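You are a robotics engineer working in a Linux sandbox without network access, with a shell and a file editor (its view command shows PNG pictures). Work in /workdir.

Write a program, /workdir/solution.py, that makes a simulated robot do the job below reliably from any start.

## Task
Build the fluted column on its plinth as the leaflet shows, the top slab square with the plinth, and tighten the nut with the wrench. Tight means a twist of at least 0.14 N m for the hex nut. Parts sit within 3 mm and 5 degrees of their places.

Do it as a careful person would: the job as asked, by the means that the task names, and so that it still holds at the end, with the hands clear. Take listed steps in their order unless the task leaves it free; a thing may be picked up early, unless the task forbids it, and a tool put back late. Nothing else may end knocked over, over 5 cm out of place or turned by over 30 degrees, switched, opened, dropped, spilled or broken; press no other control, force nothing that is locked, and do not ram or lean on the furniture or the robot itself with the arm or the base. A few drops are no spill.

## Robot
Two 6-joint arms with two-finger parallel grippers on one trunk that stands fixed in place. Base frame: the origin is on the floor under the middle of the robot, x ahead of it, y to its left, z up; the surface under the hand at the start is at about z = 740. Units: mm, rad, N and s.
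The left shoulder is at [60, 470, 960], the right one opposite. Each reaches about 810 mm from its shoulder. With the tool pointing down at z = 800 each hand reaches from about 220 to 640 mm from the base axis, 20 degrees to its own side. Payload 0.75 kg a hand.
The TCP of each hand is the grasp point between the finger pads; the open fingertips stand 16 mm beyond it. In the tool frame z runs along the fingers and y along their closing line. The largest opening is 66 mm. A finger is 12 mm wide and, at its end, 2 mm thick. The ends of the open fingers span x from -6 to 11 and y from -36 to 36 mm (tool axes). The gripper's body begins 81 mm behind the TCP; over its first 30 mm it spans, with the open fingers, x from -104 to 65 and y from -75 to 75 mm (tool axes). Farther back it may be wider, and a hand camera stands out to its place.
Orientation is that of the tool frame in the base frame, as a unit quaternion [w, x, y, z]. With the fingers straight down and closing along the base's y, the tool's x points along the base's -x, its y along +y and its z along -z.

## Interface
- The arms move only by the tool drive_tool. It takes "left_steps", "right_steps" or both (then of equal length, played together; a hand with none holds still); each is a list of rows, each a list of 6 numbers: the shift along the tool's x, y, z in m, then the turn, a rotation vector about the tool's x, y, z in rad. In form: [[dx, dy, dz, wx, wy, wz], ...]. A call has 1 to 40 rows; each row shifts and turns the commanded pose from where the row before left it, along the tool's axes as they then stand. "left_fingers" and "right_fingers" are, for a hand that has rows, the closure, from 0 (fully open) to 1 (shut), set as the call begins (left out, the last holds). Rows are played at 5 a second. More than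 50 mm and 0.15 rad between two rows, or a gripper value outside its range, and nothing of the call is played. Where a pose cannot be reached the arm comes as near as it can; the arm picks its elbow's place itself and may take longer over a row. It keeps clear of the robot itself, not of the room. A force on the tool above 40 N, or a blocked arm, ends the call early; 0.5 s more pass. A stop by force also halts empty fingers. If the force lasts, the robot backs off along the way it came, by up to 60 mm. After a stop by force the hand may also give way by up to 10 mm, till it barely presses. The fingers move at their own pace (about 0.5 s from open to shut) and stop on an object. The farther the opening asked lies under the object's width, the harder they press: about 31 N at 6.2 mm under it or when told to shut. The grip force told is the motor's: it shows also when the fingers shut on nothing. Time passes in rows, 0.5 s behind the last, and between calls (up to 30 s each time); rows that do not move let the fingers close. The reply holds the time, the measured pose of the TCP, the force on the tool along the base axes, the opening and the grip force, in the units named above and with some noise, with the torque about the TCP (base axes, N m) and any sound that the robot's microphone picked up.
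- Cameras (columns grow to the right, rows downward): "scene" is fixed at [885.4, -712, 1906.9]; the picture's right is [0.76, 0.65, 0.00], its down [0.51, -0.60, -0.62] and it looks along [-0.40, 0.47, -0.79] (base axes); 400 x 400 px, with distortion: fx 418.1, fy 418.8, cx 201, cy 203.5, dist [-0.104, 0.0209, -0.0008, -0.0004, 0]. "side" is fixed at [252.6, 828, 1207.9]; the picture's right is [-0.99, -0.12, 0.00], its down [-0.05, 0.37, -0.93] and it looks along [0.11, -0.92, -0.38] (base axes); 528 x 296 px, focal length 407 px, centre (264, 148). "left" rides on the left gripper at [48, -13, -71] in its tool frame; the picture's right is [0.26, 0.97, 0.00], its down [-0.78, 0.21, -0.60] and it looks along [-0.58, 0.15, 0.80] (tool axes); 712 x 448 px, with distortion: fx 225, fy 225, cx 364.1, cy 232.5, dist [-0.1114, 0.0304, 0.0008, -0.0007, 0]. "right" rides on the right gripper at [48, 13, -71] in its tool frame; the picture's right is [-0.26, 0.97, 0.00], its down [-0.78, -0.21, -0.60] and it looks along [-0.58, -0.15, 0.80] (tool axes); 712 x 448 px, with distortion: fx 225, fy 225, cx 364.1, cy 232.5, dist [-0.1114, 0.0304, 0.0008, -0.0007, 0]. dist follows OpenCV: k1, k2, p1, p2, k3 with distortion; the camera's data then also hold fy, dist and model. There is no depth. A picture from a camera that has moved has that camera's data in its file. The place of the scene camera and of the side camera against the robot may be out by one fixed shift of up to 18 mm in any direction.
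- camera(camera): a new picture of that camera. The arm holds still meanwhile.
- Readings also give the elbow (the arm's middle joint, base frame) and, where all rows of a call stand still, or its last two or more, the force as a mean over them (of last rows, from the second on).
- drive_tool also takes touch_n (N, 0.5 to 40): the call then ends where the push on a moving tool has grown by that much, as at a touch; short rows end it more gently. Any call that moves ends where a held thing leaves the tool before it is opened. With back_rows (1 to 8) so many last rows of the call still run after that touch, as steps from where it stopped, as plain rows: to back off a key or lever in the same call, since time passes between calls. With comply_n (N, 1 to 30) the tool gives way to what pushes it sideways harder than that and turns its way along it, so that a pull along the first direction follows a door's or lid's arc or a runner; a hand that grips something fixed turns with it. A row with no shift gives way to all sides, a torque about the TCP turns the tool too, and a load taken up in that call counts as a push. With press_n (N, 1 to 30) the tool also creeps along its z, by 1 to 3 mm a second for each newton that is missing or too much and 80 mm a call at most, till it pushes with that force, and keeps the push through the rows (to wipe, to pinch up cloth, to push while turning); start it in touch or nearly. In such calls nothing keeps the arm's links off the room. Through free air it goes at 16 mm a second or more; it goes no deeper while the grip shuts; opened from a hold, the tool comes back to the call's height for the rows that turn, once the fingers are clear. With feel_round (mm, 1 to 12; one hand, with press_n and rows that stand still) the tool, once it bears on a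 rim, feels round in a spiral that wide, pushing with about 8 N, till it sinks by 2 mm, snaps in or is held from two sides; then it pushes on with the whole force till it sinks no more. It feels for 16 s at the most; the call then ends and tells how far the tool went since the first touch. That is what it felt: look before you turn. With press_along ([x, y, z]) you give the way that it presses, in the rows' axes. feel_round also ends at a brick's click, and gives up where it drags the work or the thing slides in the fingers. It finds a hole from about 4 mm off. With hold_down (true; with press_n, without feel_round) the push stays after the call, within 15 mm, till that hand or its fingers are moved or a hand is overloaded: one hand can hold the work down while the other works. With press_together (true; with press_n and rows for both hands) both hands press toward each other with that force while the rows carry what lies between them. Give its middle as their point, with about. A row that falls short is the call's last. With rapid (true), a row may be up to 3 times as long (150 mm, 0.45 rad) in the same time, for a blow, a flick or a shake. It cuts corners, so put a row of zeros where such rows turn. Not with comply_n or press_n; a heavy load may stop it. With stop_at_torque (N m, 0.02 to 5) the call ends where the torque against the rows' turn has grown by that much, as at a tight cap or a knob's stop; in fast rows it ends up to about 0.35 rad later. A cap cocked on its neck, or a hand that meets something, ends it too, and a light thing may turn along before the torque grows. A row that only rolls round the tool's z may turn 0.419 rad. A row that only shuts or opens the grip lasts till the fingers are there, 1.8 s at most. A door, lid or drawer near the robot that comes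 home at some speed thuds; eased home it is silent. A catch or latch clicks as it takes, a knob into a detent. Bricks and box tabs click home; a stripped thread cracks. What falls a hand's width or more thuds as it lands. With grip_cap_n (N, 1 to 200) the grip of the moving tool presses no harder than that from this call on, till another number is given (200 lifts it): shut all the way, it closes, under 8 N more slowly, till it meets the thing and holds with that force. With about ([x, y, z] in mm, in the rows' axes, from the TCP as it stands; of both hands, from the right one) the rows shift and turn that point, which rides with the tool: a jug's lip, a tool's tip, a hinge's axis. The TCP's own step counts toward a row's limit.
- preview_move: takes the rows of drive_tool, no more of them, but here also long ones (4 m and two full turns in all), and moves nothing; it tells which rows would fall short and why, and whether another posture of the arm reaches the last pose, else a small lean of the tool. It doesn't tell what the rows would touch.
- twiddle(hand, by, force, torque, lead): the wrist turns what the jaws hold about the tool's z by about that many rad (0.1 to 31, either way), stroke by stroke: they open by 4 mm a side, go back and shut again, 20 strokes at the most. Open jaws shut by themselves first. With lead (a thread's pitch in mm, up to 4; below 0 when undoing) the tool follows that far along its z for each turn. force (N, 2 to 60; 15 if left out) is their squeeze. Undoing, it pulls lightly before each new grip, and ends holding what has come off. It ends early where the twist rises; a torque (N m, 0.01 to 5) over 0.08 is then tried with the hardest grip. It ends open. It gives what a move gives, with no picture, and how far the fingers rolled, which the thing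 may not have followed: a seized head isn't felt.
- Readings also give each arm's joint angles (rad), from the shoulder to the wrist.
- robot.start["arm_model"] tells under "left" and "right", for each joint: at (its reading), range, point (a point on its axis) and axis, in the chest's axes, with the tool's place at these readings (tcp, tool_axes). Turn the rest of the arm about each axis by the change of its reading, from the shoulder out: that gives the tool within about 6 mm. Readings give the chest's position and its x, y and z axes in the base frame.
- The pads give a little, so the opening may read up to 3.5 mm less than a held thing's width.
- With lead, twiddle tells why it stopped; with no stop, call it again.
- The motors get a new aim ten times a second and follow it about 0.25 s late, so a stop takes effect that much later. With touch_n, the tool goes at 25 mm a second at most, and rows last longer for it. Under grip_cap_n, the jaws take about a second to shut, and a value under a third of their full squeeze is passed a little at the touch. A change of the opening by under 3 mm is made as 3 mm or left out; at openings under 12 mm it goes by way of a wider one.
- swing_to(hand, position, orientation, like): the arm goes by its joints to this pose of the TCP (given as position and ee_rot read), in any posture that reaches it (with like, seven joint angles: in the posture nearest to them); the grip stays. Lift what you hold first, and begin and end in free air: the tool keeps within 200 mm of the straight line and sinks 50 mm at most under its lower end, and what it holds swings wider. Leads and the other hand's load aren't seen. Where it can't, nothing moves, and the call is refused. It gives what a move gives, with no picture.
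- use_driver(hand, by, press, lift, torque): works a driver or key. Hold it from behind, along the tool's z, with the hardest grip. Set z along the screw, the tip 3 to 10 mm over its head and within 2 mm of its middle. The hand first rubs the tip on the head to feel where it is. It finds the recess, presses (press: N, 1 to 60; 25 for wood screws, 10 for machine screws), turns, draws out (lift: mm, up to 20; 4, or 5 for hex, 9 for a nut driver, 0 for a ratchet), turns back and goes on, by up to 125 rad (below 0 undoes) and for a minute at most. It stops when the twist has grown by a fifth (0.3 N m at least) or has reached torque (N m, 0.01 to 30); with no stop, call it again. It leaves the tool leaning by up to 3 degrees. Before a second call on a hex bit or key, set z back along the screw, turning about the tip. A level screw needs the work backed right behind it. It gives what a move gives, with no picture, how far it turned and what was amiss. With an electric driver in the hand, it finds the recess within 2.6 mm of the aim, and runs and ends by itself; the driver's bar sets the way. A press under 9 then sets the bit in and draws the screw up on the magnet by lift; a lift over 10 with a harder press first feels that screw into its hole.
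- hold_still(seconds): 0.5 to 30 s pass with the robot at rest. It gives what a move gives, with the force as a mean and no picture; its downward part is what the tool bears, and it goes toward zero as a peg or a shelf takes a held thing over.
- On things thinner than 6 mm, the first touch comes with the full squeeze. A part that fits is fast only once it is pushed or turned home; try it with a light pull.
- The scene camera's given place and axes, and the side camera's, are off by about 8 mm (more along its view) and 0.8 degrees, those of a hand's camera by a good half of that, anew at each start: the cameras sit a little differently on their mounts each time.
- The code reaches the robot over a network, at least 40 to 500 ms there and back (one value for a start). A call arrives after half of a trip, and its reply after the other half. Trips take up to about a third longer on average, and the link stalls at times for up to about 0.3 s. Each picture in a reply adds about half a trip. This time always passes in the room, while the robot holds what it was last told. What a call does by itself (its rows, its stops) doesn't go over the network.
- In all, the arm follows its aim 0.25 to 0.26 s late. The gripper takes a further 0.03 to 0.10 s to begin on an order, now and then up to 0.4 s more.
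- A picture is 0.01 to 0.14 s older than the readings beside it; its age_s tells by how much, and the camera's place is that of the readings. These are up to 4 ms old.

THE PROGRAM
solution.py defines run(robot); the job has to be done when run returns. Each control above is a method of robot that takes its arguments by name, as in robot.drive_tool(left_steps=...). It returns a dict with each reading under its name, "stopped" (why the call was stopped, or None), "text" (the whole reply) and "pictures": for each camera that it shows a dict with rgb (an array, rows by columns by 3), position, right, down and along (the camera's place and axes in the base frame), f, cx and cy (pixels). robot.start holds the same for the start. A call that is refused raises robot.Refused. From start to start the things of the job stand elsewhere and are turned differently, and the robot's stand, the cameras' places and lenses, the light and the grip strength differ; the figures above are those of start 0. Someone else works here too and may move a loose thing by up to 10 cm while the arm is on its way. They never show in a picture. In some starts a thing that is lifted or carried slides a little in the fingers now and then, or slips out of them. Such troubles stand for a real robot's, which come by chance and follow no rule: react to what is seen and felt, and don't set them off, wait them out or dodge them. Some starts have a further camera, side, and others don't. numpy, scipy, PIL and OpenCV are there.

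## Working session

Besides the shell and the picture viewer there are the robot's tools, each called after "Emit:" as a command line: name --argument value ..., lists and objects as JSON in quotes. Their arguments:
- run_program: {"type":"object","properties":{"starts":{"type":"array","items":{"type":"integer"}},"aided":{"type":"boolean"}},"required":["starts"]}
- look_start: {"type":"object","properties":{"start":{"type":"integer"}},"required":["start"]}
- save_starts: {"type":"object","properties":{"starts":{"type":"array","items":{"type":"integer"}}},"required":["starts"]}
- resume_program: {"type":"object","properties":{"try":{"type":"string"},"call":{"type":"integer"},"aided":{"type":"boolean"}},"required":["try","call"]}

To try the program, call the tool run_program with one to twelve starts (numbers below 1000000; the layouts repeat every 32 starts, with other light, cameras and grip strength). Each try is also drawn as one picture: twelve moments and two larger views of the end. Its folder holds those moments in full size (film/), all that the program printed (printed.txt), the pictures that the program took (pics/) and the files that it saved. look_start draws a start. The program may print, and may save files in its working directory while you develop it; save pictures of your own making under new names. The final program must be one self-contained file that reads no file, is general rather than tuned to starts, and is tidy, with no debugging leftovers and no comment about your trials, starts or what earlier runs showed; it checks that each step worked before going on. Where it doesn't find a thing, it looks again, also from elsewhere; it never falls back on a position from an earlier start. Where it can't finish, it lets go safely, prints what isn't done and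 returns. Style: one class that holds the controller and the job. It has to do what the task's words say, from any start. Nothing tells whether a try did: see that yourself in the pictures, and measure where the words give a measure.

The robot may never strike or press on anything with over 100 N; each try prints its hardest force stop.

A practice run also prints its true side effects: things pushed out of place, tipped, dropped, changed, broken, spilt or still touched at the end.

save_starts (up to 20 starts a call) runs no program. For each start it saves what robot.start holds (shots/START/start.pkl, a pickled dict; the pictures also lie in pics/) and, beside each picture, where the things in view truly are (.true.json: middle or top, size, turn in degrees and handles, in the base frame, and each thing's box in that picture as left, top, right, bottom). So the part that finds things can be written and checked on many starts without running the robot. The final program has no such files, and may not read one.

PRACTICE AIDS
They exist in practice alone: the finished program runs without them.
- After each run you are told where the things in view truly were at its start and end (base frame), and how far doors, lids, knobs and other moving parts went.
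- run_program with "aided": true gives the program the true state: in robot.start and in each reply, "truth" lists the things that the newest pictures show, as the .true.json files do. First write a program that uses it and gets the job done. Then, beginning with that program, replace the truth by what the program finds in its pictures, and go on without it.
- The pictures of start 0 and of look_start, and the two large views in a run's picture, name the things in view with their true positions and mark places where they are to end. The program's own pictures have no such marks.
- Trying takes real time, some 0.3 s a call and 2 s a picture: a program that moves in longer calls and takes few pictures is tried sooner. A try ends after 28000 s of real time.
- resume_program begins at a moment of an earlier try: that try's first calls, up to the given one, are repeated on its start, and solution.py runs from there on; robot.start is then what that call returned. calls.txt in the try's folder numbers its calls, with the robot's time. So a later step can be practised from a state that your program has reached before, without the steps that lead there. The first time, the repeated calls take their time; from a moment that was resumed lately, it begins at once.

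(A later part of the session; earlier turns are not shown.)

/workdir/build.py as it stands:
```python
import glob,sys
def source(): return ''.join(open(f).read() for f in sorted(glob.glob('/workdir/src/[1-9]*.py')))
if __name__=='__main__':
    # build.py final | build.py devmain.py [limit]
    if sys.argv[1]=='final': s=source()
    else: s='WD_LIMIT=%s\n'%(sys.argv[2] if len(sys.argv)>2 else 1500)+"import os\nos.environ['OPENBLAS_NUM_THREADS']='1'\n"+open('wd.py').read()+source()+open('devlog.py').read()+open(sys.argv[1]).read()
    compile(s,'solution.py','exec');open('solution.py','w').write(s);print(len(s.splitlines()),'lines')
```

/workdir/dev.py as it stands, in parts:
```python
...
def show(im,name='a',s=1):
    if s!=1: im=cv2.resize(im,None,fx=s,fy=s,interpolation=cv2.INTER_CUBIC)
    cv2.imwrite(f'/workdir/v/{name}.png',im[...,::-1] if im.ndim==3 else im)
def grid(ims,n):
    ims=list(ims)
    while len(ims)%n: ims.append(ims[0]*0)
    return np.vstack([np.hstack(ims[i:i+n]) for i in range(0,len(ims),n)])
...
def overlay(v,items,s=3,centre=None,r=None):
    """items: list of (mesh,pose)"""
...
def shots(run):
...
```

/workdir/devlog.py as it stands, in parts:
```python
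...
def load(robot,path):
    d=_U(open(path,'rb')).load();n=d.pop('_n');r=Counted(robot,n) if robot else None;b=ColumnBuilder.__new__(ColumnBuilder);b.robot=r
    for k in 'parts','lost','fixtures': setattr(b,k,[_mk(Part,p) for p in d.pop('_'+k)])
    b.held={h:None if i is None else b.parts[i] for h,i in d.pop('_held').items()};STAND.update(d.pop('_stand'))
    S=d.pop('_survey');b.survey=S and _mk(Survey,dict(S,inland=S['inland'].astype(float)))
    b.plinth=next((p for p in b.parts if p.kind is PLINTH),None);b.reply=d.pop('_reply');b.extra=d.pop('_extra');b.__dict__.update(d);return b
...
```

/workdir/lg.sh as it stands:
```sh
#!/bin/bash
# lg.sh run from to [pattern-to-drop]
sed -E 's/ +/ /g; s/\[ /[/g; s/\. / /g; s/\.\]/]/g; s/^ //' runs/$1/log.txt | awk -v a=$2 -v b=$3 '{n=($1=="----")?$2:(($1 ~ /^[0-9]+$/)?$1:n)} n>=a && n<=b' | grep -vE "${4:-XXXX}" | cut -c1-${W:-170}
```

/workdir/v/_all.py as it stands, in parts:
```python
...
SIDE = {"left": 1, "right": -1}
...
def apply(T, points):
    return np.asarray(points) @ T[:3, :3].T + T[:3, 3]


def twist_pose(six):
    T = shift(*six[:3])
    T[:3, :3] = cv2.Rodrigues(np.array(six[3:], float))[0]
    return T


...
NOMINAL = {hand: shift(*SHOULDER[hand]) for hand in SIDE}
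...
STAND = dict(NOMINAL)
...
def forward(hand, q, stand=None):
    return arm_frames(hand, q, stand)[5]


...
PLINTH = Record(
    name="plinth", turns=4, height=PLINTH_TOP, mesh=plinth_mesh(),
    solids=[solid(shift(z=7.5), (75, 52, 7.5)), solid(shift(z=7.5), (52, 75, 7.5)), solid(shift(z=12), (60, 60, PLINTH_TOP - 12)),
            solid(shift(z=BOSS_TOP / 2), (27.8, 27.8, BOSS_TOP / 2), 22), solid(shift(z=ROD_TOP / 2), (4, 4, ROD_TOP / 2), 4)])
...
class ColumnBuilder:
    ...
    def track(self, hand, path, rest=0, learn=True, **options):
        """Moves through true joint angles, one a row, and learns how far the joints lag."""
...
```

```bash
cd /workdir && ./lg.sh 015_start101 325 690 " check |free_hand|^----|still_there"; echo; ./lg.sh 015_start98 505 625 " check |free_hand|^----|still_there"; grep -E "^ *(33[89]|34[01]|46[89]|470|55[123])\b" runs/015_start101/calls.txt | cut -c1-200
```

```text
325 494s guide z186.0 calls 3 off [0.1 2 2.1 0.3 0.1 -0.1] F[1 0 -4]
328 498s let_go off [-0.3 0.6 -1 0.8 0.2 -0.4] TRUE [-1 0 158] r1.0 az180 yaw -140.0 tilt 0
339 512s take flared ring right w15.7 lean -20 cost 2.6 width 14.0 at [513 -245 739]
!! call 341 drive_tool stopped in row 5 (right hand): the held thing left the tool; the commanded pose is now the measured one []
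Looking again, because the right arm was stopped: stopped in row 5 (right hand): the held thing left the tool; the commanded pose is now the measured one.
411 618s take_stock 20 views fitted 11 missing [] | flared[502, -236, 748] top sl[455, -467, 747] spanne[233, -11, 760] strap[366, -296, 742] nut[289, -91, 742]
423 639s take flared ring right w15.7 lean -10 cost 2.8 width 14.0 at [501 -236 739]
427 646s gauge score 0.59 n280 doubt [0.1 0.1 0.2] moved [0.7 0.8 -0.4 -0.1 0.6 -0.9] local [-0.2 -0.7 0.8]
428 648s guide z197.0 calls 1 off [0 -0.1 -0.2 0.1 0.3 0.1] F[2 1 4]
432 653s guide z192.0 calls 4 off [-0.2 -0.2 -0.9 0 -0.2 0.1] F[5 6 -1]
435 659s guide z184.0 calls 3 off [-0.1 -0.2 -0.6 0.1 0 0.5] F[8 8 0]
438 663s let_go off [-0 -0.3 -0.8 0.4 -0.2 -0.1] TRUE [-1 0 171] r1.0 az180 yaw -141.0 tilt 0
447 677s take top slab right w17.9 lean -20 cost 2.5 width 17.4 at [455 -467 739]
451 684s gauge score 0.73 n376 doubt [0.1 0 0.1] moved [0.2 -0.2 0.4 -0.4 -0 0.3] local [-0.3 -0.3 0.8]
454 687s guide z197.0 calls 3 off [-0.3 -0.5 -0.8 0.1 0.1 0.1] F[6 5 -3]
455 689s guide z192.0 calls 1 off [-0.2 -0.3 -0.5 -0 -0 -0.2] F[-3 -2 0]
456 693s guide z184.2 calls 1 off [0.3 -0.9 0.9 0.2 0.1 0.3] F[9 7 -1]
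459 696s let_go off [0.3 -0.8 -1 -0.5 0.3 0.5] TRUE [-1 0 186] r1.0 az180 yaw 3.0 tilt 0
!! call 470 drive_tool stopped in row 5 (right hand): the held thing left the tool; the commanded pose is now the measured one []
Looking again, because the right arm was stopped: stopped in row 5 (right hand): the held thing left the tool; the commanded pose is now the measured one.
542 826s take_stock 20 views fitted 13 missing [] | spanne[233, -11, 760] strap[364, -298, 742] nut[289, -91, 747]
551 844s take strap right w28.0 lean -10 cost 3.2 width 27.7 at [365 -299 739]
!! call 553 drive_tool stopped in row 5 (right hand): the held thing left the tool; the commanded pose is now the measured one []
Looking again, because the right arm was stopped: stopped in row 5 (right hand): the held thing left the tool; the commanded pose is now the measured one.
624 957s take_stock 20 views fitted 13 missing [] | spanne[233, -11, 759] strap[376, -282, 743] nut[289, -91, 747]
633 974s take strap right w28.0 lean 10 cost 3.0 width 27.7 at [376 -282 739]
637 982s gauge score 0.79 n149 doubt [0.1 0.1 0.2] moved [-0.2 0.1 0.1 -0.3 -0 0 ] local [-0.1 -0.9 -0.5]
638 983s guide z212.5 calls 1 off [-0.4 0.3 0.4 -0.1 0.2 -0 ] F[10 10 1]
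639 986s guide z204.5 calls 1 off [0.5 0.3 -4.3 -0.1 -0.2 0.1] F[-3 -3 -0]
640 986s gauge score 0.79 n132 doubt [0.1 0.1 0.2] moved [0.1 0 0 -0.1 0 0 ] local [0.1 -0.8 -0.8]
641 988s guide z194.8 calls 1 off [0.5 0.1 0.4 0.1 -0.1 0 ] F[10 10 -0]
644 991s let_go off [0.8 0.3 2.3 0.3 -0.6 0.1] TRUE [-1 0 195] r1.0 az180 yaw 92.0 tilt 0
653 1008s inspect_nut score 0.80 n248 tilt 0 z 5.8 TRUE c[-0.41 -0.05 -0.93] yaw -69.0 tilt 0
662 1021s take nut right w13.0 lean -20 cost 3.7 width 12.0 at [290 -90 744]
670 1038s gauge score 0.74 n107 doubt [0.2 0.3 0.2] moved [0.2 0.4 0.4 2.3 -1.7 0.2] local [-0.5 -0.4 -0.3]
674 1043s guide z212.5 calls 4 off [0.2 -0.1 1.1 -0.1 -0.3 0.1] F[3 1 3]
675 1045s guide z205.3 calls 1 off [0.5 -0.5 0.7 -0.3 -0.1 0.1] F[-5 -6 7]
679 1048s gauge score 0.78 n110 doubt [0.2 0.3 0.2] moved [0.1 -0.3 0.1 1 -1.6 -0.5] local [-0 -0.2 -0.4]
683 1057s let_go off [0.6 0.8 -0.3 1 -0.1 1.1] TRUE [0 0 208] r0.0 az0 yaw -149.0 tilt 0
683 1057s plan_strokes right lean -10 sweep 180 cost 4.6
690 1068s spot_nut z6.47 behind -1 T[0 0 208] y-149.0 t0

505 992s guide z192.0 calls 1 off [-0 -0.4 -0.5 0 -0.1 0.4] F[1 2 3]
506 996s guide z184.0 calls 1 off [0.1 -0.3 -0.6 0.1 0.1 -0.1] F[9 10 -0]
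509 1000s let_go off [0.9 -0.1 -0.4 -0.6 0.5 -0 ] TRUE [0 -1 186] r1.0 az-90 yaw 2.0 tilt 0
520 1022s take strap right w28.0 lean -20 cost 3.0 width 27.5 at [545 -511 740]
!! call 522 drive_tool stopped in row 5 (right hand): the held thing left the tool; the commanded pose is now the measured one []
Looking again, because the right arm was stopped: stopped in row 5 (right hand): the held thing left the tool; the commanded pose is now the measured one.
592 1157s take_stock 20 views fitted 13 missing [] | spanne[228, 41, 760] strap[537, -495, 741] nut[290, -42, 748]
603 1182s take strap right w28.0 lean 40 cost 3.7 width 27.5 at [536 -496 739]
607 1192s gauge score 0.80 n149 doubt [0.1 0.1 0.2] moved [0.1 -0.5 0.5 -0.2 0 0.2] local [0.3 -1.3 0 ]
614 1202s guide z212.5 calls 7 off [0 -0.1 0.2 -0.1 0.3 -0.3] F[8 8 -3]
615 1205s guide z204.5 calls 1 off [-0.7 0.2 -1.5 0.1 -0 0.1] F[2 1 2]
616 1205s gauge score 0.83 n139 doubt [0.1 0.1 0.2] moved [-0.2 -0.1 0.1 -0.2 -0 -0 ] local [0.4 -1.5 0 ]
617 1208s guide z194.8 calls 1 off [-0.6 -0.2 -0.2 -0.1 0.2 0.1] F[2 1 3]
620 1213s let_go off [-0.1 0.2 1.4 0.3 0.8 0.2] TRUE [0 0 195] r0.0 az0 yaw 92.0 tilt 0
338 510.9 s drive_tool
339 512.5 s drive_tool
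340 512.6 s preview_move
341 514.7 s drive_tool
468 709.8 s drive_tool
469 711.0 s drive_tool
470 713.2 s drive_tool
551 844.0 s drive_tool
552 844.2 s preview_move
553 846.3 s drive_tool
```

```bash
cd /workdir && cat > t71.py <<'E'
from dev import *
exec(open('devlog.py').read())
for run,n in (('015_start96',467),('015_start102',509),('015_start101',341),('015_start101',553),('015_start98',522)):
    S=pickle.load(open(f'runs/{run}/shots.pkl','rb'));E=S[-1]['errors']
    for h in SIDE: STAND[h]=NOMINAL[h]@twist_pose(E[h][12:])
    T=pickle.load(open(f'runs/{run}/track.pkl','rb'))
    print(run,[(t['n'],t['w']) for t in T if n-5<=t['n']<=n+4])
    t0=[t for t in T if t['n']<n][-1];t1=[t for t in T if t['n']>n][0];h=t0['hand']
    A=forward(h,t0['q']+E[h][:6]);B=forward(h,t1['q0']+E[h][:6]) if t1['hand']==h else None
    if B is None: t1=[t for t in T if t['n']>n and t['hand']==h][0];B=forward(h,t1['q0']+E[h][:6])
    print('  before',A[:3,3],A[:3,2],'after',B[:3,3],B[:3,2],B[:3,1])
E
python3 t71.py; ls runs/015_start96/film; grep -E "^ *(46[4-9])\b" runs/015_start96/calls.txt;  grep -E "^ *(50[5-9])\b" runs/015_start102/calls.txt
```

```text
015_start96 [(463, 41.7), (464, 27.8), (465, 27.8), (468, 65.8)]
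  before [600.76 195.7  933.93] [ 0.63 -0.12 -0.77] after [ 449.62   66.1  1128.49] [ 0.58 -0.5  -0.64] [ 0.33  0.86 -0.38]
015_start102 [(505, 41.9), (506, 27.8), (507, 27.8), (513, 0.0)]
  before [768.96 210.92 927.48] [ 0.97 -0.14 -0.18] after [642.33 161.76 927.05] [ 0.9  -0.03 -0.44] [0.44 0.2  0.88]
015_start101 [(336, 28.8), (337, 28.8), (338, 14.0), (339, 14.0), (345, 0.0)]
  before [ 465.17 -246.4   788.92] [-0.01  0.34 -0.94] after [ 459.78 -203.12  873.54] [ 0.06  0.36 -0.93] [-0.99  0.15 -0.  ]
015_start101 [(549, 40.6), (550, 27.7), (551, 27.7), (557, 0.0)]
  before [ 364.14 -300.25  782.2 ] [-0.04 -0.17 -0.98] after [ 384.17 -263.08  825.74] [-0.   -0.12 -0.99] [ 0.96  0.26 -0.03]
015_start98 [(517, 41.5), (518, 41.5), (519, 27.5), (520, 27.5), (526, 0.0)]
  before [ 544.83 -512.65  785.31] [ 0.3   0.16 -0.94] after [ 521.24 -460.3   828.91] [ 0.28  0.2  -0.94] [-0.58  0.81  0.  ]
00_0s.png
01_49s.png
02_92s.png
03_167s.png
04_238s.png
05_374s.png
06_518s.png
07_744s.png
08_883s.png
09_1093s.png
10_1278s.png
11_1532s.png
464 742.5 s drive_tool
465 744.1 s drive_tool
466 744.3 s preview_move
467 748.4 s drive_tool
468 749.6 s drive_tool
469 751.3 s hold_still
505 813.0 s drive_tool
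506 814.3 s drive_tool
507 816.0 s drive_tool
508 816.3 s preview_move
509 819.9 s drive_tool
```

```bash
cd /workdir && cat > t72.py <<'E'
import glob,re,numpy as np
for f in sorted(glob.glob('runs/015_*/log.txt')):
    last=None;out=[];nt=0
    for l in open(f):
        w=l.split()
        if len(w)>3 and w[2]=='take': last=re.sub(r'\s+',' ',l[l.index('take')+4:l.index(' cost')]).strip();at=l[l.index(' at '):].strip();first=True;nt+=1
        if len(w)>3 and w[2]=='gauge':
            m=np.array(re.search(r'moved \[(.*?)\]',l).group(1).split(),float);loc=np.array(re.search(r'local \[(.*?)\]',l).group(1).split(),float)
            if np.abs(m[:3]).max()>3 or np.abs(m[3:5]).max()>2.5 or np.abs(loc).max()>3: out.append('   %s %s %s %s sc %s loc %s %s'%(w[0],last,'' if first else '(again)',m,w[4],loc,at if abs(float(at.split()[-1][:-1])-770)<6 else ''))
            first=False
    print(f,nt,'takes');print('\n'.join(out))
E
python3 t72.py | sed -E 's/ +/ /g'
```

```text
runs/015_start101/log.txt 17 takes

runs/015_start102/log.txt 15 takes
 91 base ring right w15.5 lean -30 [-0.4 -3.9 1.2 -0.5 1.4 2.9] sc 0.57 loc [-0.2 -0.2 0.4] 
 146 stave left w9.6 lean -50 [-0.7 0.6 -1.7 1. 0.9 -1.2] sc 0.58 loc [ 5. 0.9 -0.8] 
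 346 stave right w9.6 lean -60 [ 0. 0.2 -0. 0. -0.2 1.5] sc 0.76 loc [ 2.1 -6.3 2.3] 
 375 stave right w9.6 lean -60 [ 0. -0.9 1.2 0.1 -0.3 1.3] sc 0.61 loc [ 1.3 -5.9 1.8] at [554. -10. 769.]
runs/015_start104/log.txt 17 takes
 85 base ring right w15.5 lean -30 [ 0.6 4. 1.8 -0.2 2.1 -3.1] sc 0.62 loc [-0.2 0.6 -1. ] 
runs/015_start109/log.txt 22 takes
 91 base ring right w15.5 lean -30 [ 0.4 -4.9 2.9 -2.3 0.2 5.7] sc 0.44 loc [ 0. -0.4 0.1] 
 148 stave left w9.6 lean 30 [ 0.9 1. -4.2 -0.3 -0.2 0.5] sc 0.61 loc [-0.3 0.5 0.6] at [430. 43. 772.]
 211 stave left w9.6 lean -30 [ 1.7 3.7 -2. 0.4 -0.9 2.6] sc 0.71 loc [-0.9 1.4 1.3] at [440. 18. 771.]
 231 stave left w9.6 lean -30 [-7.1 4.2 -0.5 1.5 2.3 0. ] sc 0.73 loc [0.3 1.5 0.7] at [442. 16. 769.]
 279 stave left w9.6 lean -40 [ 2.2 -8.6 -1. -2.1 -0.6 -1.8] sc 0.63 loc [1. 1.3 0.6] at [490. 68. 769.]
 328 stave right w9.6 lean -60 [ 1.1 -0.1 0.7 -0. -0.4 1.8] sc 0.76 loc [ 2. -4. 0.7] 
 399 stave right w9.6 lean -30 [ 3. -4.4 -2.3 -0.5 -1. -2.2] sc 0.71 loc [-0.1 -0.6 1.5] at [440. 64. 771.]
 475 neck ring right w10.0 lean -30 [-0.6 -5.5 4.5 -7.3 11. 6.4] sc 0.47 loc [-0. -2.3 1.2] 
 502 flared ring right w15.7 lean -30 [ 0.9 -3.2 1.3 -0.1 -0.8 -0.1] sc 0.50 loc [ 0.5 -1.5 0.8] 
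 929 spanner left w12.5 lean -10 (again) [-0.5 1.4 3.9 0.6 -4.1 0.5] sc 0.69 loc [-0. 0.8 -0.2] 
 958 spanner left w12.5 lean -10 (again) [ 0. 0.6 6. -1.4 -3.3 0.4] sc 0.65 loc [0.8 0. 1.1] 
runs/015_start113/log.txt 14 takes
 84 base ring left w15.5 lean -30 [-0.9 -2.2 4. 0.8 4.1 0.2] sc 0.58 loc [-0.3 1.7 -0.7] 
 410 stave left w9.6 lean 20 [ 0.5 -2. -3.6 -0.7 0.1 1.6] sc 0.57 loc [-0.2 0.7 1.5] at [420. 95. 769.]
runs/015_start115/log.txt 8 takes
 170 stave left w9.6 lean -60 [-12.5 -3.9 -0.6 0.1 4.6 -3.3] sc 0.74 loc [0. 0. 0.] at [516. 24. 770.]
 462 stave right w31.2 lean 10 [-3.6 -0.3 0.4 0.2 1. -0.8] sc 0.68 loc [0. 0. 0.] 
runs/015_start116/log.txt 20 takes
 84 base ring right w15.5 lean -30 [ 0.7 3.6 1.4 0.2 1.6 -1.5] sc 0.55 loc [ 0.6 -0.3 2.9] 
 168 stave right w9.6 lean -30 [ 0.9 -0.1 -0.1 -0. -0.7 1.9] sc 0.77 loc [1.6 3.4 0.2] at [ 466. -140. 769.]
 347 stave right w9.6 lean -20 [ 0.4 -2.7 0. -1.2 0.2 -0.9] sc 0.63 loc [ 0.1 -1.5 3.1] at [ 432. -111. 770.]
 401 stave right w9.6 lean -20 [-0.5 -4.6 1.7 -0.9 -0.1 0.5] sc 0.74 loc [ 0.4 -1.8 3.3] 
 453 stave right w9.6 lean -20 [-0.2 -1. -0. -0.2 0.4 -0.2] sc 0.66 loc [-2.9 -0.4 3.4] at [440. -82. 770.]
 475 stave right w9.6 lean -10 [ 0. 0.3 -0.1 0.1 0.4 -0.5] sc 0.61 loc [-2.5 0.1 3.6] at [441. -81. 771.]
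 495 neck ring right w10.0 lean -20 [-1.3 0.3 -0.8 1. 3.2 -1. ] sc 0.70 loc [-2. -1.3 3.3] 
 858 neck ring right w10.0 lean -30 [-1.7 0.7 -0.9 1.1 2.3 -0.7] sc 0.67 loc [-0.3 -2.4 3.1] 
runs/015_start124/log.txt 11 takes
 84 base ring right w15.5 lean -30 [-0.7 -3.1 2.9 -0.2 3. -0.6] sc 0.55 loc [-0.5 1.3 -0.1] 
 317 neck ring right w10.0 lean -30 [-1.4 -2.4 0.7 0.4 2.9 -0.5] sc 0.51 loc [-1.2 -0.8 1.8] 
runs/015_start96/log.txt 11 takes
 106 stave left w9.6 lean -30 [-1.6 1.7 -4.5 -1.1 0.7 1.7] sc 0.67 loc [0.9 0.4 0.6] 
 231 stave left w9.6 lean -40 [ 1.2 4.2 4.2 1.1 -0.5 2. ] sc 0.79 loc [1.3 0.8 1.6] 
runs/015_start97/log.txt 15 takes
 84 base ring left w15.5 lean -30 [-0.7 3.9 5.9 -1.3 4.7 -3.3] sc 0.45 loc [-0.4 -2.4 -0.3] 
 155 stave left w9.6 lean -30 [ 1. 3.5 -2.5 -0.3 -0.3 2.2] sc 0.58 loc [-2.5 -1.5 0.8] at [462. 203. 770.]
 201 stave left w9.6 lean -20 [ 1.5 -1.3 -3.2 0.8 -0.7 -2.8] sc 0.65 loc [-1.9 0.5 1.1] at [489. 265. 772.]
 229 stave left w9.6 lean -20 [ 1.3 -2.3 -3.7 0.4 -0.6 -3.2] sc 0.61 loc [-1.8 0.3 1.1] at [488. 265. 772.]
 253 stave left w9.6 lean -10 [ 1.9 -0.5 -3.8 0.7 -0.7 -1.4] sc 0.52 loc [-1.7 0.4 1.4] at [488. 265. 772.]
 325 stave left w9.6 lean 0 [-0.4 0.6 -4.4 -0.3 0.1 1.2] sc 0.61 loc [-1. -0.3 0.9] at [440. 213. 773.]
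 417 stave left w9.6 lean 0 [-0.2 2.2 -4.1 0.1 -0.1 -1.5] sc 0.47 loc [-0.9 -0.3 1. ] at [439. 213. 773.]
runs/015_start98/log.txt 19 takes
 84 base ring right w15.5 lean -30 [-0.9 -1.6 4.3 0.7 5.2 -1.5] sc 0.58 loc [-0.9 0. 1.3] 
 443 neck ring right w10.0 lean -20 [-0.8 0.3 8.8 4.7 10.6 0. ] sc 0.52 loc [ 0. -1.3 1.3] 
 645 nut right w13.0 lean -20 [ 0.5 -0.8 0.5 -2.6 -0.2 0.6] sc 0.77 loc [ 0.1 -0.1 0.8] 
 658 nut right w13.0 lean -20 (again) [-0.3 -1. -0.9 -4. 1.8 -0.7] sc 0.87 loc [-0.6 -0.4 0.7] 
 671 nut right w13.0 lean -20 (again) [-0.1 -0.1 -0. -2.7 0.7 -0.7] sc 0.86 loc [0.3 0.4 1.2] 
 864 spanner left w12.5 lean -10 (again) [-0.8 0.7 3. 0.5 -2.7 0.3] sc 0.65 loc [-0.1 0.7 0. ] 
 886 spanner left w12.5 lean -10 (again) [ 0.9 -1.1 10. -2.5 -7.8 -0.5] sc 0.70 loc [ 0.9 1.3 -0. ] 
runs/015_start99/log.txt 11 takes
 84 base ring left w15.5 lean -30 [ 0.9 3.3 1.6 -0.8 1.4 -3.6] sc 0.54 loc [ 0.2 0.5 -0.2] 
 117 nut left w13.0 lean -10 [ 0.8 0.4 -4.2 -4.7 0.4 -0.1] sc 0.83 loc [0. 0. 0.] 
 262 stave left w9.6 lean 0 [-0. -0.2 -4.1 -0.7 -0.3 0.3] sc 0.54 loc [ 0.9 -0.8 -0.1] at [392. 69. 773.]
 293 stave left w9.6 lean -20 [-7.9 9.5 -3.6 2.1 2.6 1.2] sc 0.56 loc [ 0.4 -0. -0. ] at [389. 71. 772.]
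```

```bash
cd /workdir && ./lg.sh 015_start124 305 420 "free_hand|^----|still_there"; echo; ./lg.sh 015_start104 440 470 "free_hand|^----|still_there"; echo; ./lg.sh 015_start116 485 510 "free_hand|^----|still_there"; echo;  ./lg.sh 015_start109 470 487 " check|^----";  ./lg.sh 015_start98 437 464 " check|^----"; ./lg.sh 015_start101 312 328 " check|^----"
```

```text
308 512s check neck ring score 0.61 n207 moved [-0.5 -0 -0.3 0 0 0.9]
310 514s check neck ring score 0.58 n443 moved [-0.1 -0.2 0.3 0 0 -0.1]
313 520s take neck ring right w10.0 lean -30 cost 3.7 width 8.8 at [305 -332 740]
317 527s gauge score 0.51 n280 doubt [0.1 0.1 0.2] moved [-1.4 -2.4 0.7 0.4 2.9 -0.5] local [-1.2 -0.8 1.8]
320 531s guide z197.0 calls 3 off [-0 0.3 -0.3 -0.1 0.1 0.7] F[-6 -7 -1]
325 537s guide z192.0 calls 5 off [0.1 1.2 3.1 0.5 -0.4 0.3] F[-6 -8 -2]
328 544s guide z186.1 calls 3 off [0 -0.9 -0.1 0.1 0.4 -0.2] F[-7 -8 -1]
331 548s let_go off [-0.8 1.8 6.8 -0.1 -0.2 -0 ] TRUE [-1 -1 182] r1.4 az-135 yaw 2.0 tilt 18
Could not fit the neck ring this time.
331 548s set_aside [] False
Looking again, because there is no way to carry the neck ring.
399 661s take_stock 20 views fitted 10 missing ['neck ring'] | flared[521, -167, 748] top sl[483, -328, 747] spanne[289, 87, 761] strap[627, 124, 743] nut[340, -7, 757]/
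Looking again, because no neck ring is to be seen.

441 621s let_go off [0.2 0.1 -0.4 -0.1 0 0.5] TRUE [25 -25 109] r35.4 az-45 yaw -45.0 tilt 0
445 627s check neck ring score 0.60 n200 moved [-1.1 1.4 -0.5 0 -0 0.3]
447 629s check neck ring score 0.56 n404 moved [-0.2 0.1 -0 0 0 -0.1]
450 634s take neck ring right w10.0 lean -40 cost 3.8 width 7.6 at [333 -277 740]
454 641s gauge score 0.61 n231 doubt [0.3 0.2 0.2] moved [-1.4 -0.7 -0.2 0.3 1.3 1.1] local [-0.6 -0.3 0.8]
458 645s guide z197.0 calls 4 off [-0.7 -0.5 0.5 -0 -0.4 0.7] F[4 6 -2]
459 647s guide z192.0 calls 1 off [0.9 0.1 -0.9 -0.2 0 -0.2] F[2 2 2]
462 653s guide z184.8 calls 3 off [1.7 0.4 2.7 0.3 0.1 -0.5] F[0 1 4]
465 658s let_go off [0.4 1.4 25 -1.7 -1.5 -0.6] TRUE [-3 -6 178] r6.7 az-117 yaw -146.0 tilt 29
Could not fit the neck ring this time.
465 658s set_aside [] False
Looking again, because there is no way to carry the neck ring.

486 905s check neck ring score 0.73 n203 moved [1.7 1.7 1.5 -0 0 0 ]
488 908s check neck ring score 0.67 n422 moved [0 -0.1 0.3 -0 0 0.2]
491 915s take neck ring right w10.0 lean -20 cost 3.1 width 8.7 at [320 -435 742]
495 923s gauge score 0.70 n200 doubt [0.2 0.1 0.4] moved [-1.3 0.3 -0.8 1 3.2 -1 ] local [-2 -1.3 3.3]
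499 930s guide z197.0 calls 4 off [0.2 -0.6 0.5 -0 0.1 -0.2] F[8 8 2]
502 935s guide z192.0 calls 3 off [-0 0.1 -1.5 0 -0.2 -0.3] F[5 5 -2]
505 942s guide z184.0 calls 3 off [-0 0.8 0.7 -0.1 0.2 0.4] F[6 6 0]
508 947s let_go off [-0.6 -0.2 10.7 -0.1 -0 -0.1] TRUE [-2 -1 182] r2.2 az-153 yaw -130.0 tilt 17
Could not fit the neck ring this time.
508 947s set_aside [] False
Looking again, because there is no way to carry the neck ring.

471 710s take neck ring right w10.0 lean -30 cost 3.7 width 8.8 at [340 -399 740]
475 718s gauge score 0.47 n319 doubt [0.1 0.1 0.1] moved [-0.6 -5.5 4.5 -7.3 11 6.4] local [-0 -2.3 1.2]
478 723s guide z197.0 calls 3 off [-0.4 -0.5 0.2 0.2 -0.2 0.1] F[6 8 -1]
482 727s guide z192.0 calls 4 off [0.8 -0.2 -0 0.1 0.1 -0.1] F[7 10 -1]
483 732s guide z184.0 calls 1 off [0.8 -0.3 0.6 0.1 0 -0 ] F[8 12 -0]
486 736s let_go off [-0.2 1.1 -0.9 -0 0 -0 ] TRUE [0 0 158] r0.0 az0 yaw -129.0 tilt 0
439 869s take neck ring right w10.0 lean -20 cost 3.3 width 8.2 at [255 -367 740]
443 877s gauge score 0.52 n191 doubt [0.1 0.1 0.2] moved [-0.8 0.3 8.8 4.7 10.6 0 ] local [0 -1.3 1.3]
452 891s guide z197.0 calls 9 off [0.9 0.3 -0.9 0.1 -0 -0.1] F[-5 -8 -2]
457 898s guide z192.0 calls 5 off [-0.2 1.1 0.6 0.1 0.3 -0.4] F[-5 -7 -2]
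460 906s guide z186.4 calls 3 off [0.7 -0.9 -2.4 -0.7 -0.1 -0.1] F[-1 -1 -5]
463 910s let_go off [0.3 0.7 -0.2 1.2 0 0.9] TRUE [1 -1 158] r1.4 az-45 yaw -29.0 tilt 0
316 478s take neck ring right w10.0 lean -20 cost 3.1 width 7.8 at [307 -442 739]
320 485s gauge score 0.54 n274 doubt [0.1 0.1 0.2] moved [-0.2 1.2 -0.2 0.2 1.4 -1 ] local [-0.5 -0.5 1.2]
321 486s guide z197.0 calls 1 off [-0.6 0.5 0.2 -0 0 0 ] F[1 1 3]
322 488s guide z192.0 calls 1 off [-0.6 0.2 0.6 0.1 0.1 0.2] F[1 1 3]
325 494s guide z186.0 calls 3 off [0.1 2 2.1 0.3 0.1 -0.1] F[1 0 -4]
328 498s let_go off [-0.3 0.6 -1 0.8 0.2 -0.4] TRUE [-1 0 158] r1.0 az180 yaw -140.0 tilt 0
```

```bash
cd /workdir && python3 - <<'E'
from dev import *
ims=[]
for run,ns in (('015_start124',(317,331)),('015_start116',(495,508)),('015_start104',(450,465))):
    S=shots(run)
    for n in ns:
        v=min(S,key=lambda v:abs(v.n-n));P=[P for k,P,h,ih in v.items if k is PLINTH][0]
        im=overlay(v,[],2,apply(P,[0,0,195]),170);cv2.putText(im,'%s %d'%(run[9:],v.n),(5,20),0,.7,(255,255,0),2);ims.append(im)
show(grid(ims[::2]+ims[1::2],3))
E
```

```text
(no output)
```

View /workdir/v/a.png

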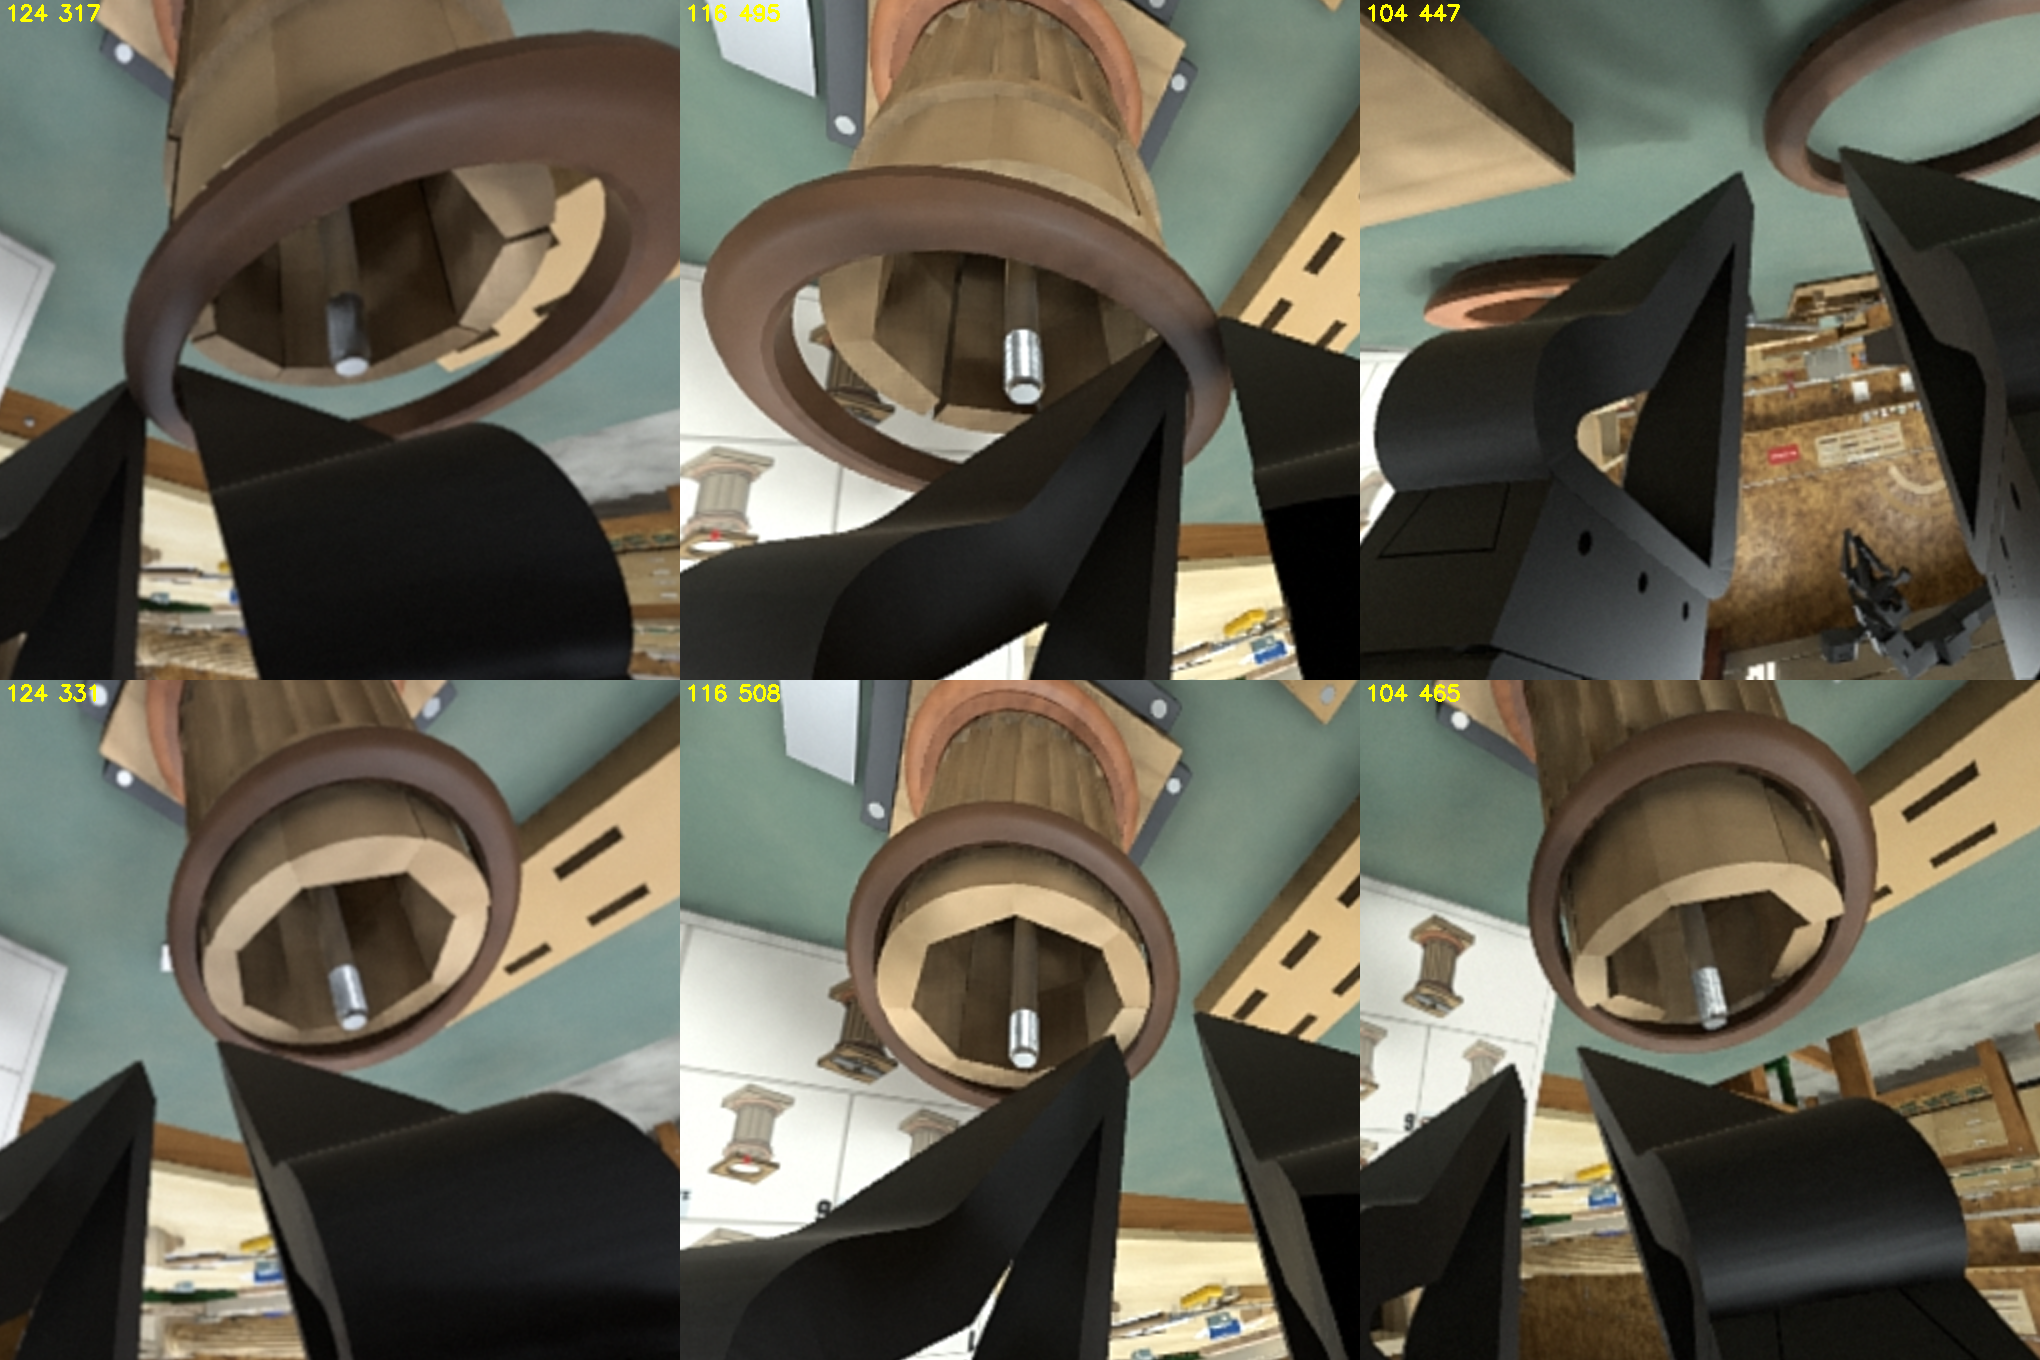

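```bash
cd /workdir && ./lg.sh 015_start101 683 900 " check |^----" | awk '/spot_nut/{n++; if(n%4!=0 && $4 !~ /z0|z-/) next} {print}' | cut -c1-120; echo; ./lg.sh 015_start109 860 970 " check |^----|spot_nut" | cut -c1-120; echo;  ./lg.sh 015_start98 780 970 " check |^----"| cut -c1-120
```

```text
683 1057s let_go off [0.6 0.8 -0.3 1 -0.1 1.1] TRUE [0 0 208] r0.0 az0 yaw -149.0 tilt 0
683 1057s plan_strokes right lean -10 sweep 180 cost 4.6
711 1125s spot_nut z4.37 behind 0 T[0 -1 206] y32.0 t0
740 1201s spot_nut z1.83 behind 0 T[0 0 204] y33.0 t0
753 1241s spot_nut z0.44 behind 1 T[0 -1 202] y32.0 t0
761 1254s spot_nut z-0.05 behind -1 T[0 -1 202] y-56.0 t0
767 1267s spot_nut z-0.16 behind 1 T[0 -1 202] y-147.0 t0
774 1279s spot_nut z-0.50 behind -0 T[0 -1 201] y124.0 t0
781 1292s spot_nut z-1.26 behind 1 T[0 -1 201] y34.0 t0
789 1305s spot_nut z-0.99 behind -15 T[1 0 201] y-10.0 t0
796 1318s spot_nut z-0.81 behind 11 T[0 -1 201] y-29.0 t0
806 1336s take spanner right w12.5 lean 0 cost 3.5 width 12.6 at [235 -89 755]
810 1346s gauge score 0.61 n141 doubt [0.4 0.3 0.4] moved [0.2 1.1 -0.1 -0 0 0.7] local [0.6 -1.2 0.7]
814 1351s guide z198.5 calls 4 off [-0.3 0.1 0.6 -0.3 0.1 -0.2] F[5 3 -2]
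816 1354s guide z198.5 calls 2 off [-5.8 -1.1 -0.3 0.2 0.3 -0.4] F[-6 -9 -2]
817 1356s twist_felt 0.07 turned 5 off [-0.2 0 -0.1 -0 0.2 118.3] w12.6
818 1358s twist_felt 0.09 turned 10 off [-0.1 0.2 -0 0.1 0.3 113.2] w12.6
819 1360s twist_felt 0.08 turned 15 off [-0.4 -0.3 0.2 0 -0.1 108 ] w12.6
820 1362s twist_felt 0.10 turned 20 off [0.4 -0 0.1 -0 -0.1 103.1] w12.6
821 1363s twist_felt 0.15 turned 25 off [0.1 -0.1 0.2 -0.2 -0 98.5] w12.6
822 1365s twist_felt 0.19 turned 30 off [0.3 -0.3 0.4 0 -0.3 93.6] w12.6
823 1367s twist_felt 0.22 turned 35 off [0.5 -0.3 0.3 0.2 0 88.6] w12.6
824 1369s twist_felt 0.21 turned 40 off [0.7 -0.3 0.8 -0.2 -0 83.6] w12.6
825 1370s twist_felt 0.27 turned 45 off [0.8 -0.4 0.7 -0.2 0.1 78.9] w12.6
826 1372s twist_felt 0.21 turned 50 off [1.1 -0.9 1 -0.2 0 73.6] w12.6
827 1374s twist_felt 0.24 turned 55 off [1 -0.6 0.9 -0.2 -0 68.8] w12.9
828 1376s twist_felt 0.25 turned 60 off [1.4 -0.8 1.1 -0.4 -0 63.9] w12.9
829 1378s twist_felt 0.32 turned 65 off [1.6 -1.2 1.2 -0.2 -0 59 ] w12.9
830 1379s twist_felt 0.28 turned 70 off [1.6 -1.1 1.3 -0.2 -0.2 53.8] w12.9
838 1397s gauge score 0.64 n271 doubt [0.3 0.2 0.3] moved [-1 0 2.7 0.9 -0.3 -0.2] local [-0.1 -1.9 1.4]
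839 1399s guide z21.5 calls 1 off [1 -0.8 -1 0.1 -0 -0 ] F[-1 -2 3]
842 1403s guide z15.5 calls 3 off [-0.6 0.3 2.3 0.2 0.1 -0 ] F[-3 -4 5]
845 1406s let_go off [-1.4 -0.1 -0 -0.2 0.2 0.2] TRUE [-180 49 19] r186.6 az165 yaw -90.0 tilt 2
848 1416s free_hand right
851 1421s free_hand left
The column is built and its nut is tight.
END calls 851 t 1421 cpu 66 rss 334 left []

920 1457s take spanner left w12.5 lean -10 cost 3.3 width 12.5 at [287 15 756]
924 1464s gauge score 0.66 n130 doubt [0.5 0.2 0.4] moved [-0.3 -0.4 -0.2 -0.6 0.2 -0.7] local [-0.2 0.5 0.3]
929 1471s gauge score 0.69 n322 doubt [0.2 0.2 0.2] moved [-0.5 1.4 3.9 0.6 -4.1 0.5] local [-0 0.8 -0.2]
932 1476s guide z198.7 calls 3 off [-0.2 0 1 -0.1 -0.1 0 ] F[-6 7 -3]
934 1480s guide z198.7 calls 2 off [-4.5 -2.8 1.3 -0.2 0.3 -0.8] F[-11 10 -3]
935 1481s twist_felt 0.08 turned 5 off [-0.6 -0.4 1.8 -0.4 -0 4.8] w12.5
936 1483s twist_felt 0.12 turned 10 off [-0.6 -0.3 1.9 -0.2 -0.2 0.2] w12.5
937 1485s twist_felt 0.07 turned 15 off [-0.6 -0.1 1.9 -0.3 -0.1 -5.1] w12.5
938 1487s twist_felt 0.05 turned 20 off [-0.5 0 -0.4 -0.1 0 -10.1] w12.5
939 1489s twist_felt 0.05 turned 25 off [-0.4 0.3 -0.3 -0.2 0.1 -15.1] w12.5
940 1490s twist_felt 0.07 turned 30 off [-0.5 -0.1 0 -0.2 0.1 -20.1] w12.5
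941 1492s twist_felt 0.04 turned 35 off [0.2 0.2 0.6 -0.3 0.1 -25.1] w12.5
942 1494s twist_felt 0.15 turned 40 off [0.2 0.3 0.8 0 0.1 -29.7] w12.5
943 1496s twist_felt 0.10 turned 45 off [0.3 0.2 1.1 -0.4 -0 -34.7] w12.5
944 1498s twist_felt 0.12 turned 50 off [-0.1 0.2 1.2 -0.3 0.1 -39.8] w12.5
945 1500s twist_felt 0.15 turned 55 off [0 0.1 1 -0.2 0.2 -44.5] w12.8
946 1502s twist_felt 0.19 turned 60 off [-0.1 0.1 1.1 -0.3 0.4 -49.6] w12.8
947 1503s twist_felt 0.21 turned 65 off [-0.1 0.2 0.5 -0.4 0.1 -54.3] w12.8
948 1505s twist_felt 0.19 turned 70 off [-0.4 0.1 0.8 -0.3 0.2 -59.5] w12.8
949 1507s twist_felt 0.28 turned 75 off [-0.4 0.3 0.7 -0 0.1 -64.2] w12.8
950 1509s twist_felt 0.23 turned 80 off [-0.5 0.3 0.8 -0.4 0.2 -69.4] w12.8
958 1524s gauge score 0.65 n239 doubt [0.2 0.2 0.2] moved [0 0.6 6 -1.4 -3.3 0.4] local [0.8 0 1.1]
959 1526s guide z22.8 calls 1 off [0.8 2.2 -0.2 0.2 0.1 0.3] F[-4 6 0]
960 1528s guide z16.8 calls 1 off [1.8 1.6 0.5 0.2 -0.1 0.2] F[2 -0 4]
963 1532s let_go off [2.1 0.6 -0.6 -0.4 -1.3 0.1] TRUE [-178 48 19] r184.4 az165 yaw -90.0 tilt 2
966 1539s free_hand left
969 1545s free_hand right
The column is built and its nut is tight.
END calls 969 t 1545 cpu 62 rss 344 left []

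785 1594s spot_nut z2.21 behind 2 T[-1 1 203] y97.0 t0
791 1611s spot_nut z1.45 behind 2 T[-1 1 202] y-21.0 t0
797 1628s spot_nut z0.97 behind 4 T[-1 1 202] y-137.0 t0
803 1646s spot_nut z0.69 behind 4 T[-1 1 201] y106.0 t0
811 1667s spot_nut z0.31 behind 3 T[0 0 201] y79.0 t0
817 1683s spot_nut z-0.14 behind 16 T[0 -1 201] y8.0 t0
!! call 820 drive_tool stopped in row 7 (left hand): the held thing left the tool; the commanded pose is now the measure
824 1698s spot_nut z0.31 behind 16 T[0 0 201] y-6.0 t0
837 1722s take spanner left w12.5 lean -10 cost 4.0 width 12.6 at [232 -35 756]
841 1729s gauge score 0.68 n139 doubt [0.5 0.2 0.3] moved [0.3 1.4 0.6 -0.2 0 0.5] local [-0.3 0.4 -0.1]
843 1733s gauge score 0.70 n138 doubt [0.5 0.2 0.3] moved [0 0.2 0.2 0.1 0 0.1] local [0.1 0.8 0.3]
844 1736s guide z199.6 calls 1 off [-0.3 0.2 0.2 0.2 0.1 0 ] F[-6 6 -1]
846 1740s guide z199.6 calls 2 off [0 0.5 -0.7 0.1 0.3 0.4] F[-7 9 -3]
847 1743s twist_felt 0.05 turned 5 off [1.2 -0.1 2.2 -0.1 -0.1 -40.5] w12.6
848 1745s twist_felt 0.06 turned 10 off [0.4 0.2 2.2 0.1 0.1 -45.5] w12.6
849 1747s twist_felt 0.12 turned 15 off [0.6 0.1 2.1 -0 -0.1 -50.2] w12.6
850 1749s twist_felt 0.09 turned 20 off [0.7 -0.1 2.2 -0.1 0.2 -55.5] w12.6
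851 1751s twist_felt 0.03 turned 25 off [0.7 -0.4 1.5 0 -0.2 -60.7] w12.6
852 1754s twist_felt 0.11 turned 30 off [0.5 -0.3 1.3 -0 -0.1 -65.3] w12.6
853 1756s twist_felt 0.09 turned 35 off [0.6 -0.4 1.1 0.1 -0.1 -70.6] w12.6
854 1758s twist_felt 0.13 turned 40 off [0.3 -0.5 1 0.1 0.1 -75.5] w12.6
855 1760s twist_felt 0.13 turned 45 off [0.1 -0.7 1.4 -0.3 0.2 -80.4] w12.6
856 1762s twist_felt 0.13 turned 50 off [0.2 -0.7 1.2 0.2 0.2 -85.5] w12.6
857 1764s twist_felt 0.10 turned 55 off [0.2 -0.7 0.9 0.1 0.3 -90.6] w12.6
858 1766s twist_felt 0.15 turned 60 off [0.4 -0.8 0.7 0.2 0.2 -95.2] w12.6
864 1780s gauge score 0.65 n223 doubt [0.3 0.2 0.2] moved [-0.8 0.7 3 0.5 -2.7 0.3] local [-0.1 0.7 0 ]
865 1783s guide z199.6 calls 1 off [-0.6 -0.1 -0.5 -0 -0.1 -0 ] F[-8 9 -2]
867 1788s guide z199.6 calls 2 off [-0.7 0.2 1 -0.3 0.3 0.6] F[-11 14 -0]
868 1790s twist_felt 0.02 turned 65 off [-0.8 0.3 3.8 -0.2 0.2 -33.9] w12.6
869 1792s twist_felt -0.01 turned 70 off [-1.4 0.8 3.7 -0.2 0.1 -38.9] w12.6
870 1794s twist_felt 0.04 turned 75 off [-1.2 -0.6 4.6 -0.3 0.1 -43.8] w12.6
871 1796s twist_felt -0.05 turned 80 off [-2.3 0.1 2.6 -0.2 0.2 -49.3] w12.6
872 1798s twist_felt -0.10 turned 85 off [-2.8 -0.2 1.4 0.1 0.6 -54.6] w12.6
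873 1801s twist_felt -0.07 turned 90 off [-2.8 0.2 1.2 0.1 0.4 -59.5] w12.6
874 1803s twist_felt -0.07 turned 95 off [-3.6 0.4 1.6 -0.1 0.5 -64.3] w12.6
875 1805s twist_felt -0.13 turned 100 off [-3.3 0.3 1.3 -0.1 0.5 -69.8] w12.6
876 1807s twist_felt -0.17 turned 105 off [-2.4 0.6 1.4 0 0.5 -74.8] w12.6
877 1809s twist_felt -0.14 turned 110 off [-2.3 0.4 1.4 0.1 0.5 -79.7] w12.6
878 1812s twist_felt -0.00 turned 115 off [0.7 0.3 -0.3 -0.2 0.3 -83.8] w12.6
879 1814s twist_felt 0.00 turned 120 off [0.4 0.9 -0.4 0.1 0.2 -88.8] w12.6
880 1816s twist_felt -0.02 turned 125 off [-0 -0.3 0.5 -0 0.2 -94.1] w12.6
886 1828s gauge score 0.70 n267 doubt [0.2 0.2 0.2] moved [0.9 -1.1 10 -2.5 -7.8 -0.5] local [0.9 1.3 -0 ]
890 1836s guide z199.6 calls 4 off [0.4 0.4 -0.2 -0.2 0.1 0.2] F[-1 -0 2]
892 1840s guide z199.6 calls 2 off [0.4 -1.1 3.1 -0.2 -0.2 -0.2] F[5 -9 -1]
893 1842s twist_felt -0.03 turned 130 off [0.7 -0.5 5 -0.5 -0.3 -32.9] w12.6
894 1844s twist_felt 0.10 turned 135 off [-0.2 0.2 3.5 -0.1 -0.3 -37.5] w12.6
895 1846s twist_felt 0.11 turned 140 off [-0.5 -0.7 2.3 -0.2 0 -42.4] w12.6
896 1849s twist_felt 0.12 turned 145 off [-0.8 -0.6 1 0 -0 -47.5] w12.6
897 1851s twist_felt 0.17 turned 150 off [-1 -0.7 0.8 -0.2 -0 -52.2] w12.6
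898 1853s twist_felt 0.17 turned 155 off [-1.1 -0.8 0.3 -0.1 0.4 -57.2] w12.6
899 1855s twist_felt 0.15 turned 160 off [-1.3 -1.1 0.7 0.1 0.6 -62.4] w12.6
900 1857s twist_felt 0.15 turned 165 off [-1.5 -0.8 0.6 0.1 0.5 -67.3] w12.8
901 1859s twist_felt 0.17 turned 170 off [-1.2 -0.8 0.8 0.1 0.6 -72.3] w12.8
902 1862s twist_felt 0.24 turned 175 off [-1.6 -0.6 1.1 0.1 0.6 -77 ] w12.8
903 1864s twist_felt 0.24 turned 180 off [-1.4 -0.9 1 -0.2 0.6 -82.1] w12.8
911 1881s gauge score 0.66 n243 doubt [0.4 0.2 0.3] moved [1 -0.1 -2.5 -1 0.3 -0.2] local [1.1 0.7 0.4]
912 1884s guide z22.6 calls 1 off [0.1 -0 0.4 0.1 -0.2 -0.2] F[1 -3 3]
913 1886s guide z16.6 calls 1 off [-0.7 -0.8 -0.2 0.1 0.2 -0.2] F[-3 9 3]
916 1892s let_go off [-0.9 -2 -0.3 -0.1 -1.2 -0.2] TRUE [-181 51 19] r188.0 az164 yaw -90.0 tilt 2
919 1900s free_hand right
OUT OF TIME
END calls 919 t 1900 cpu 74 rss 397 left []
```

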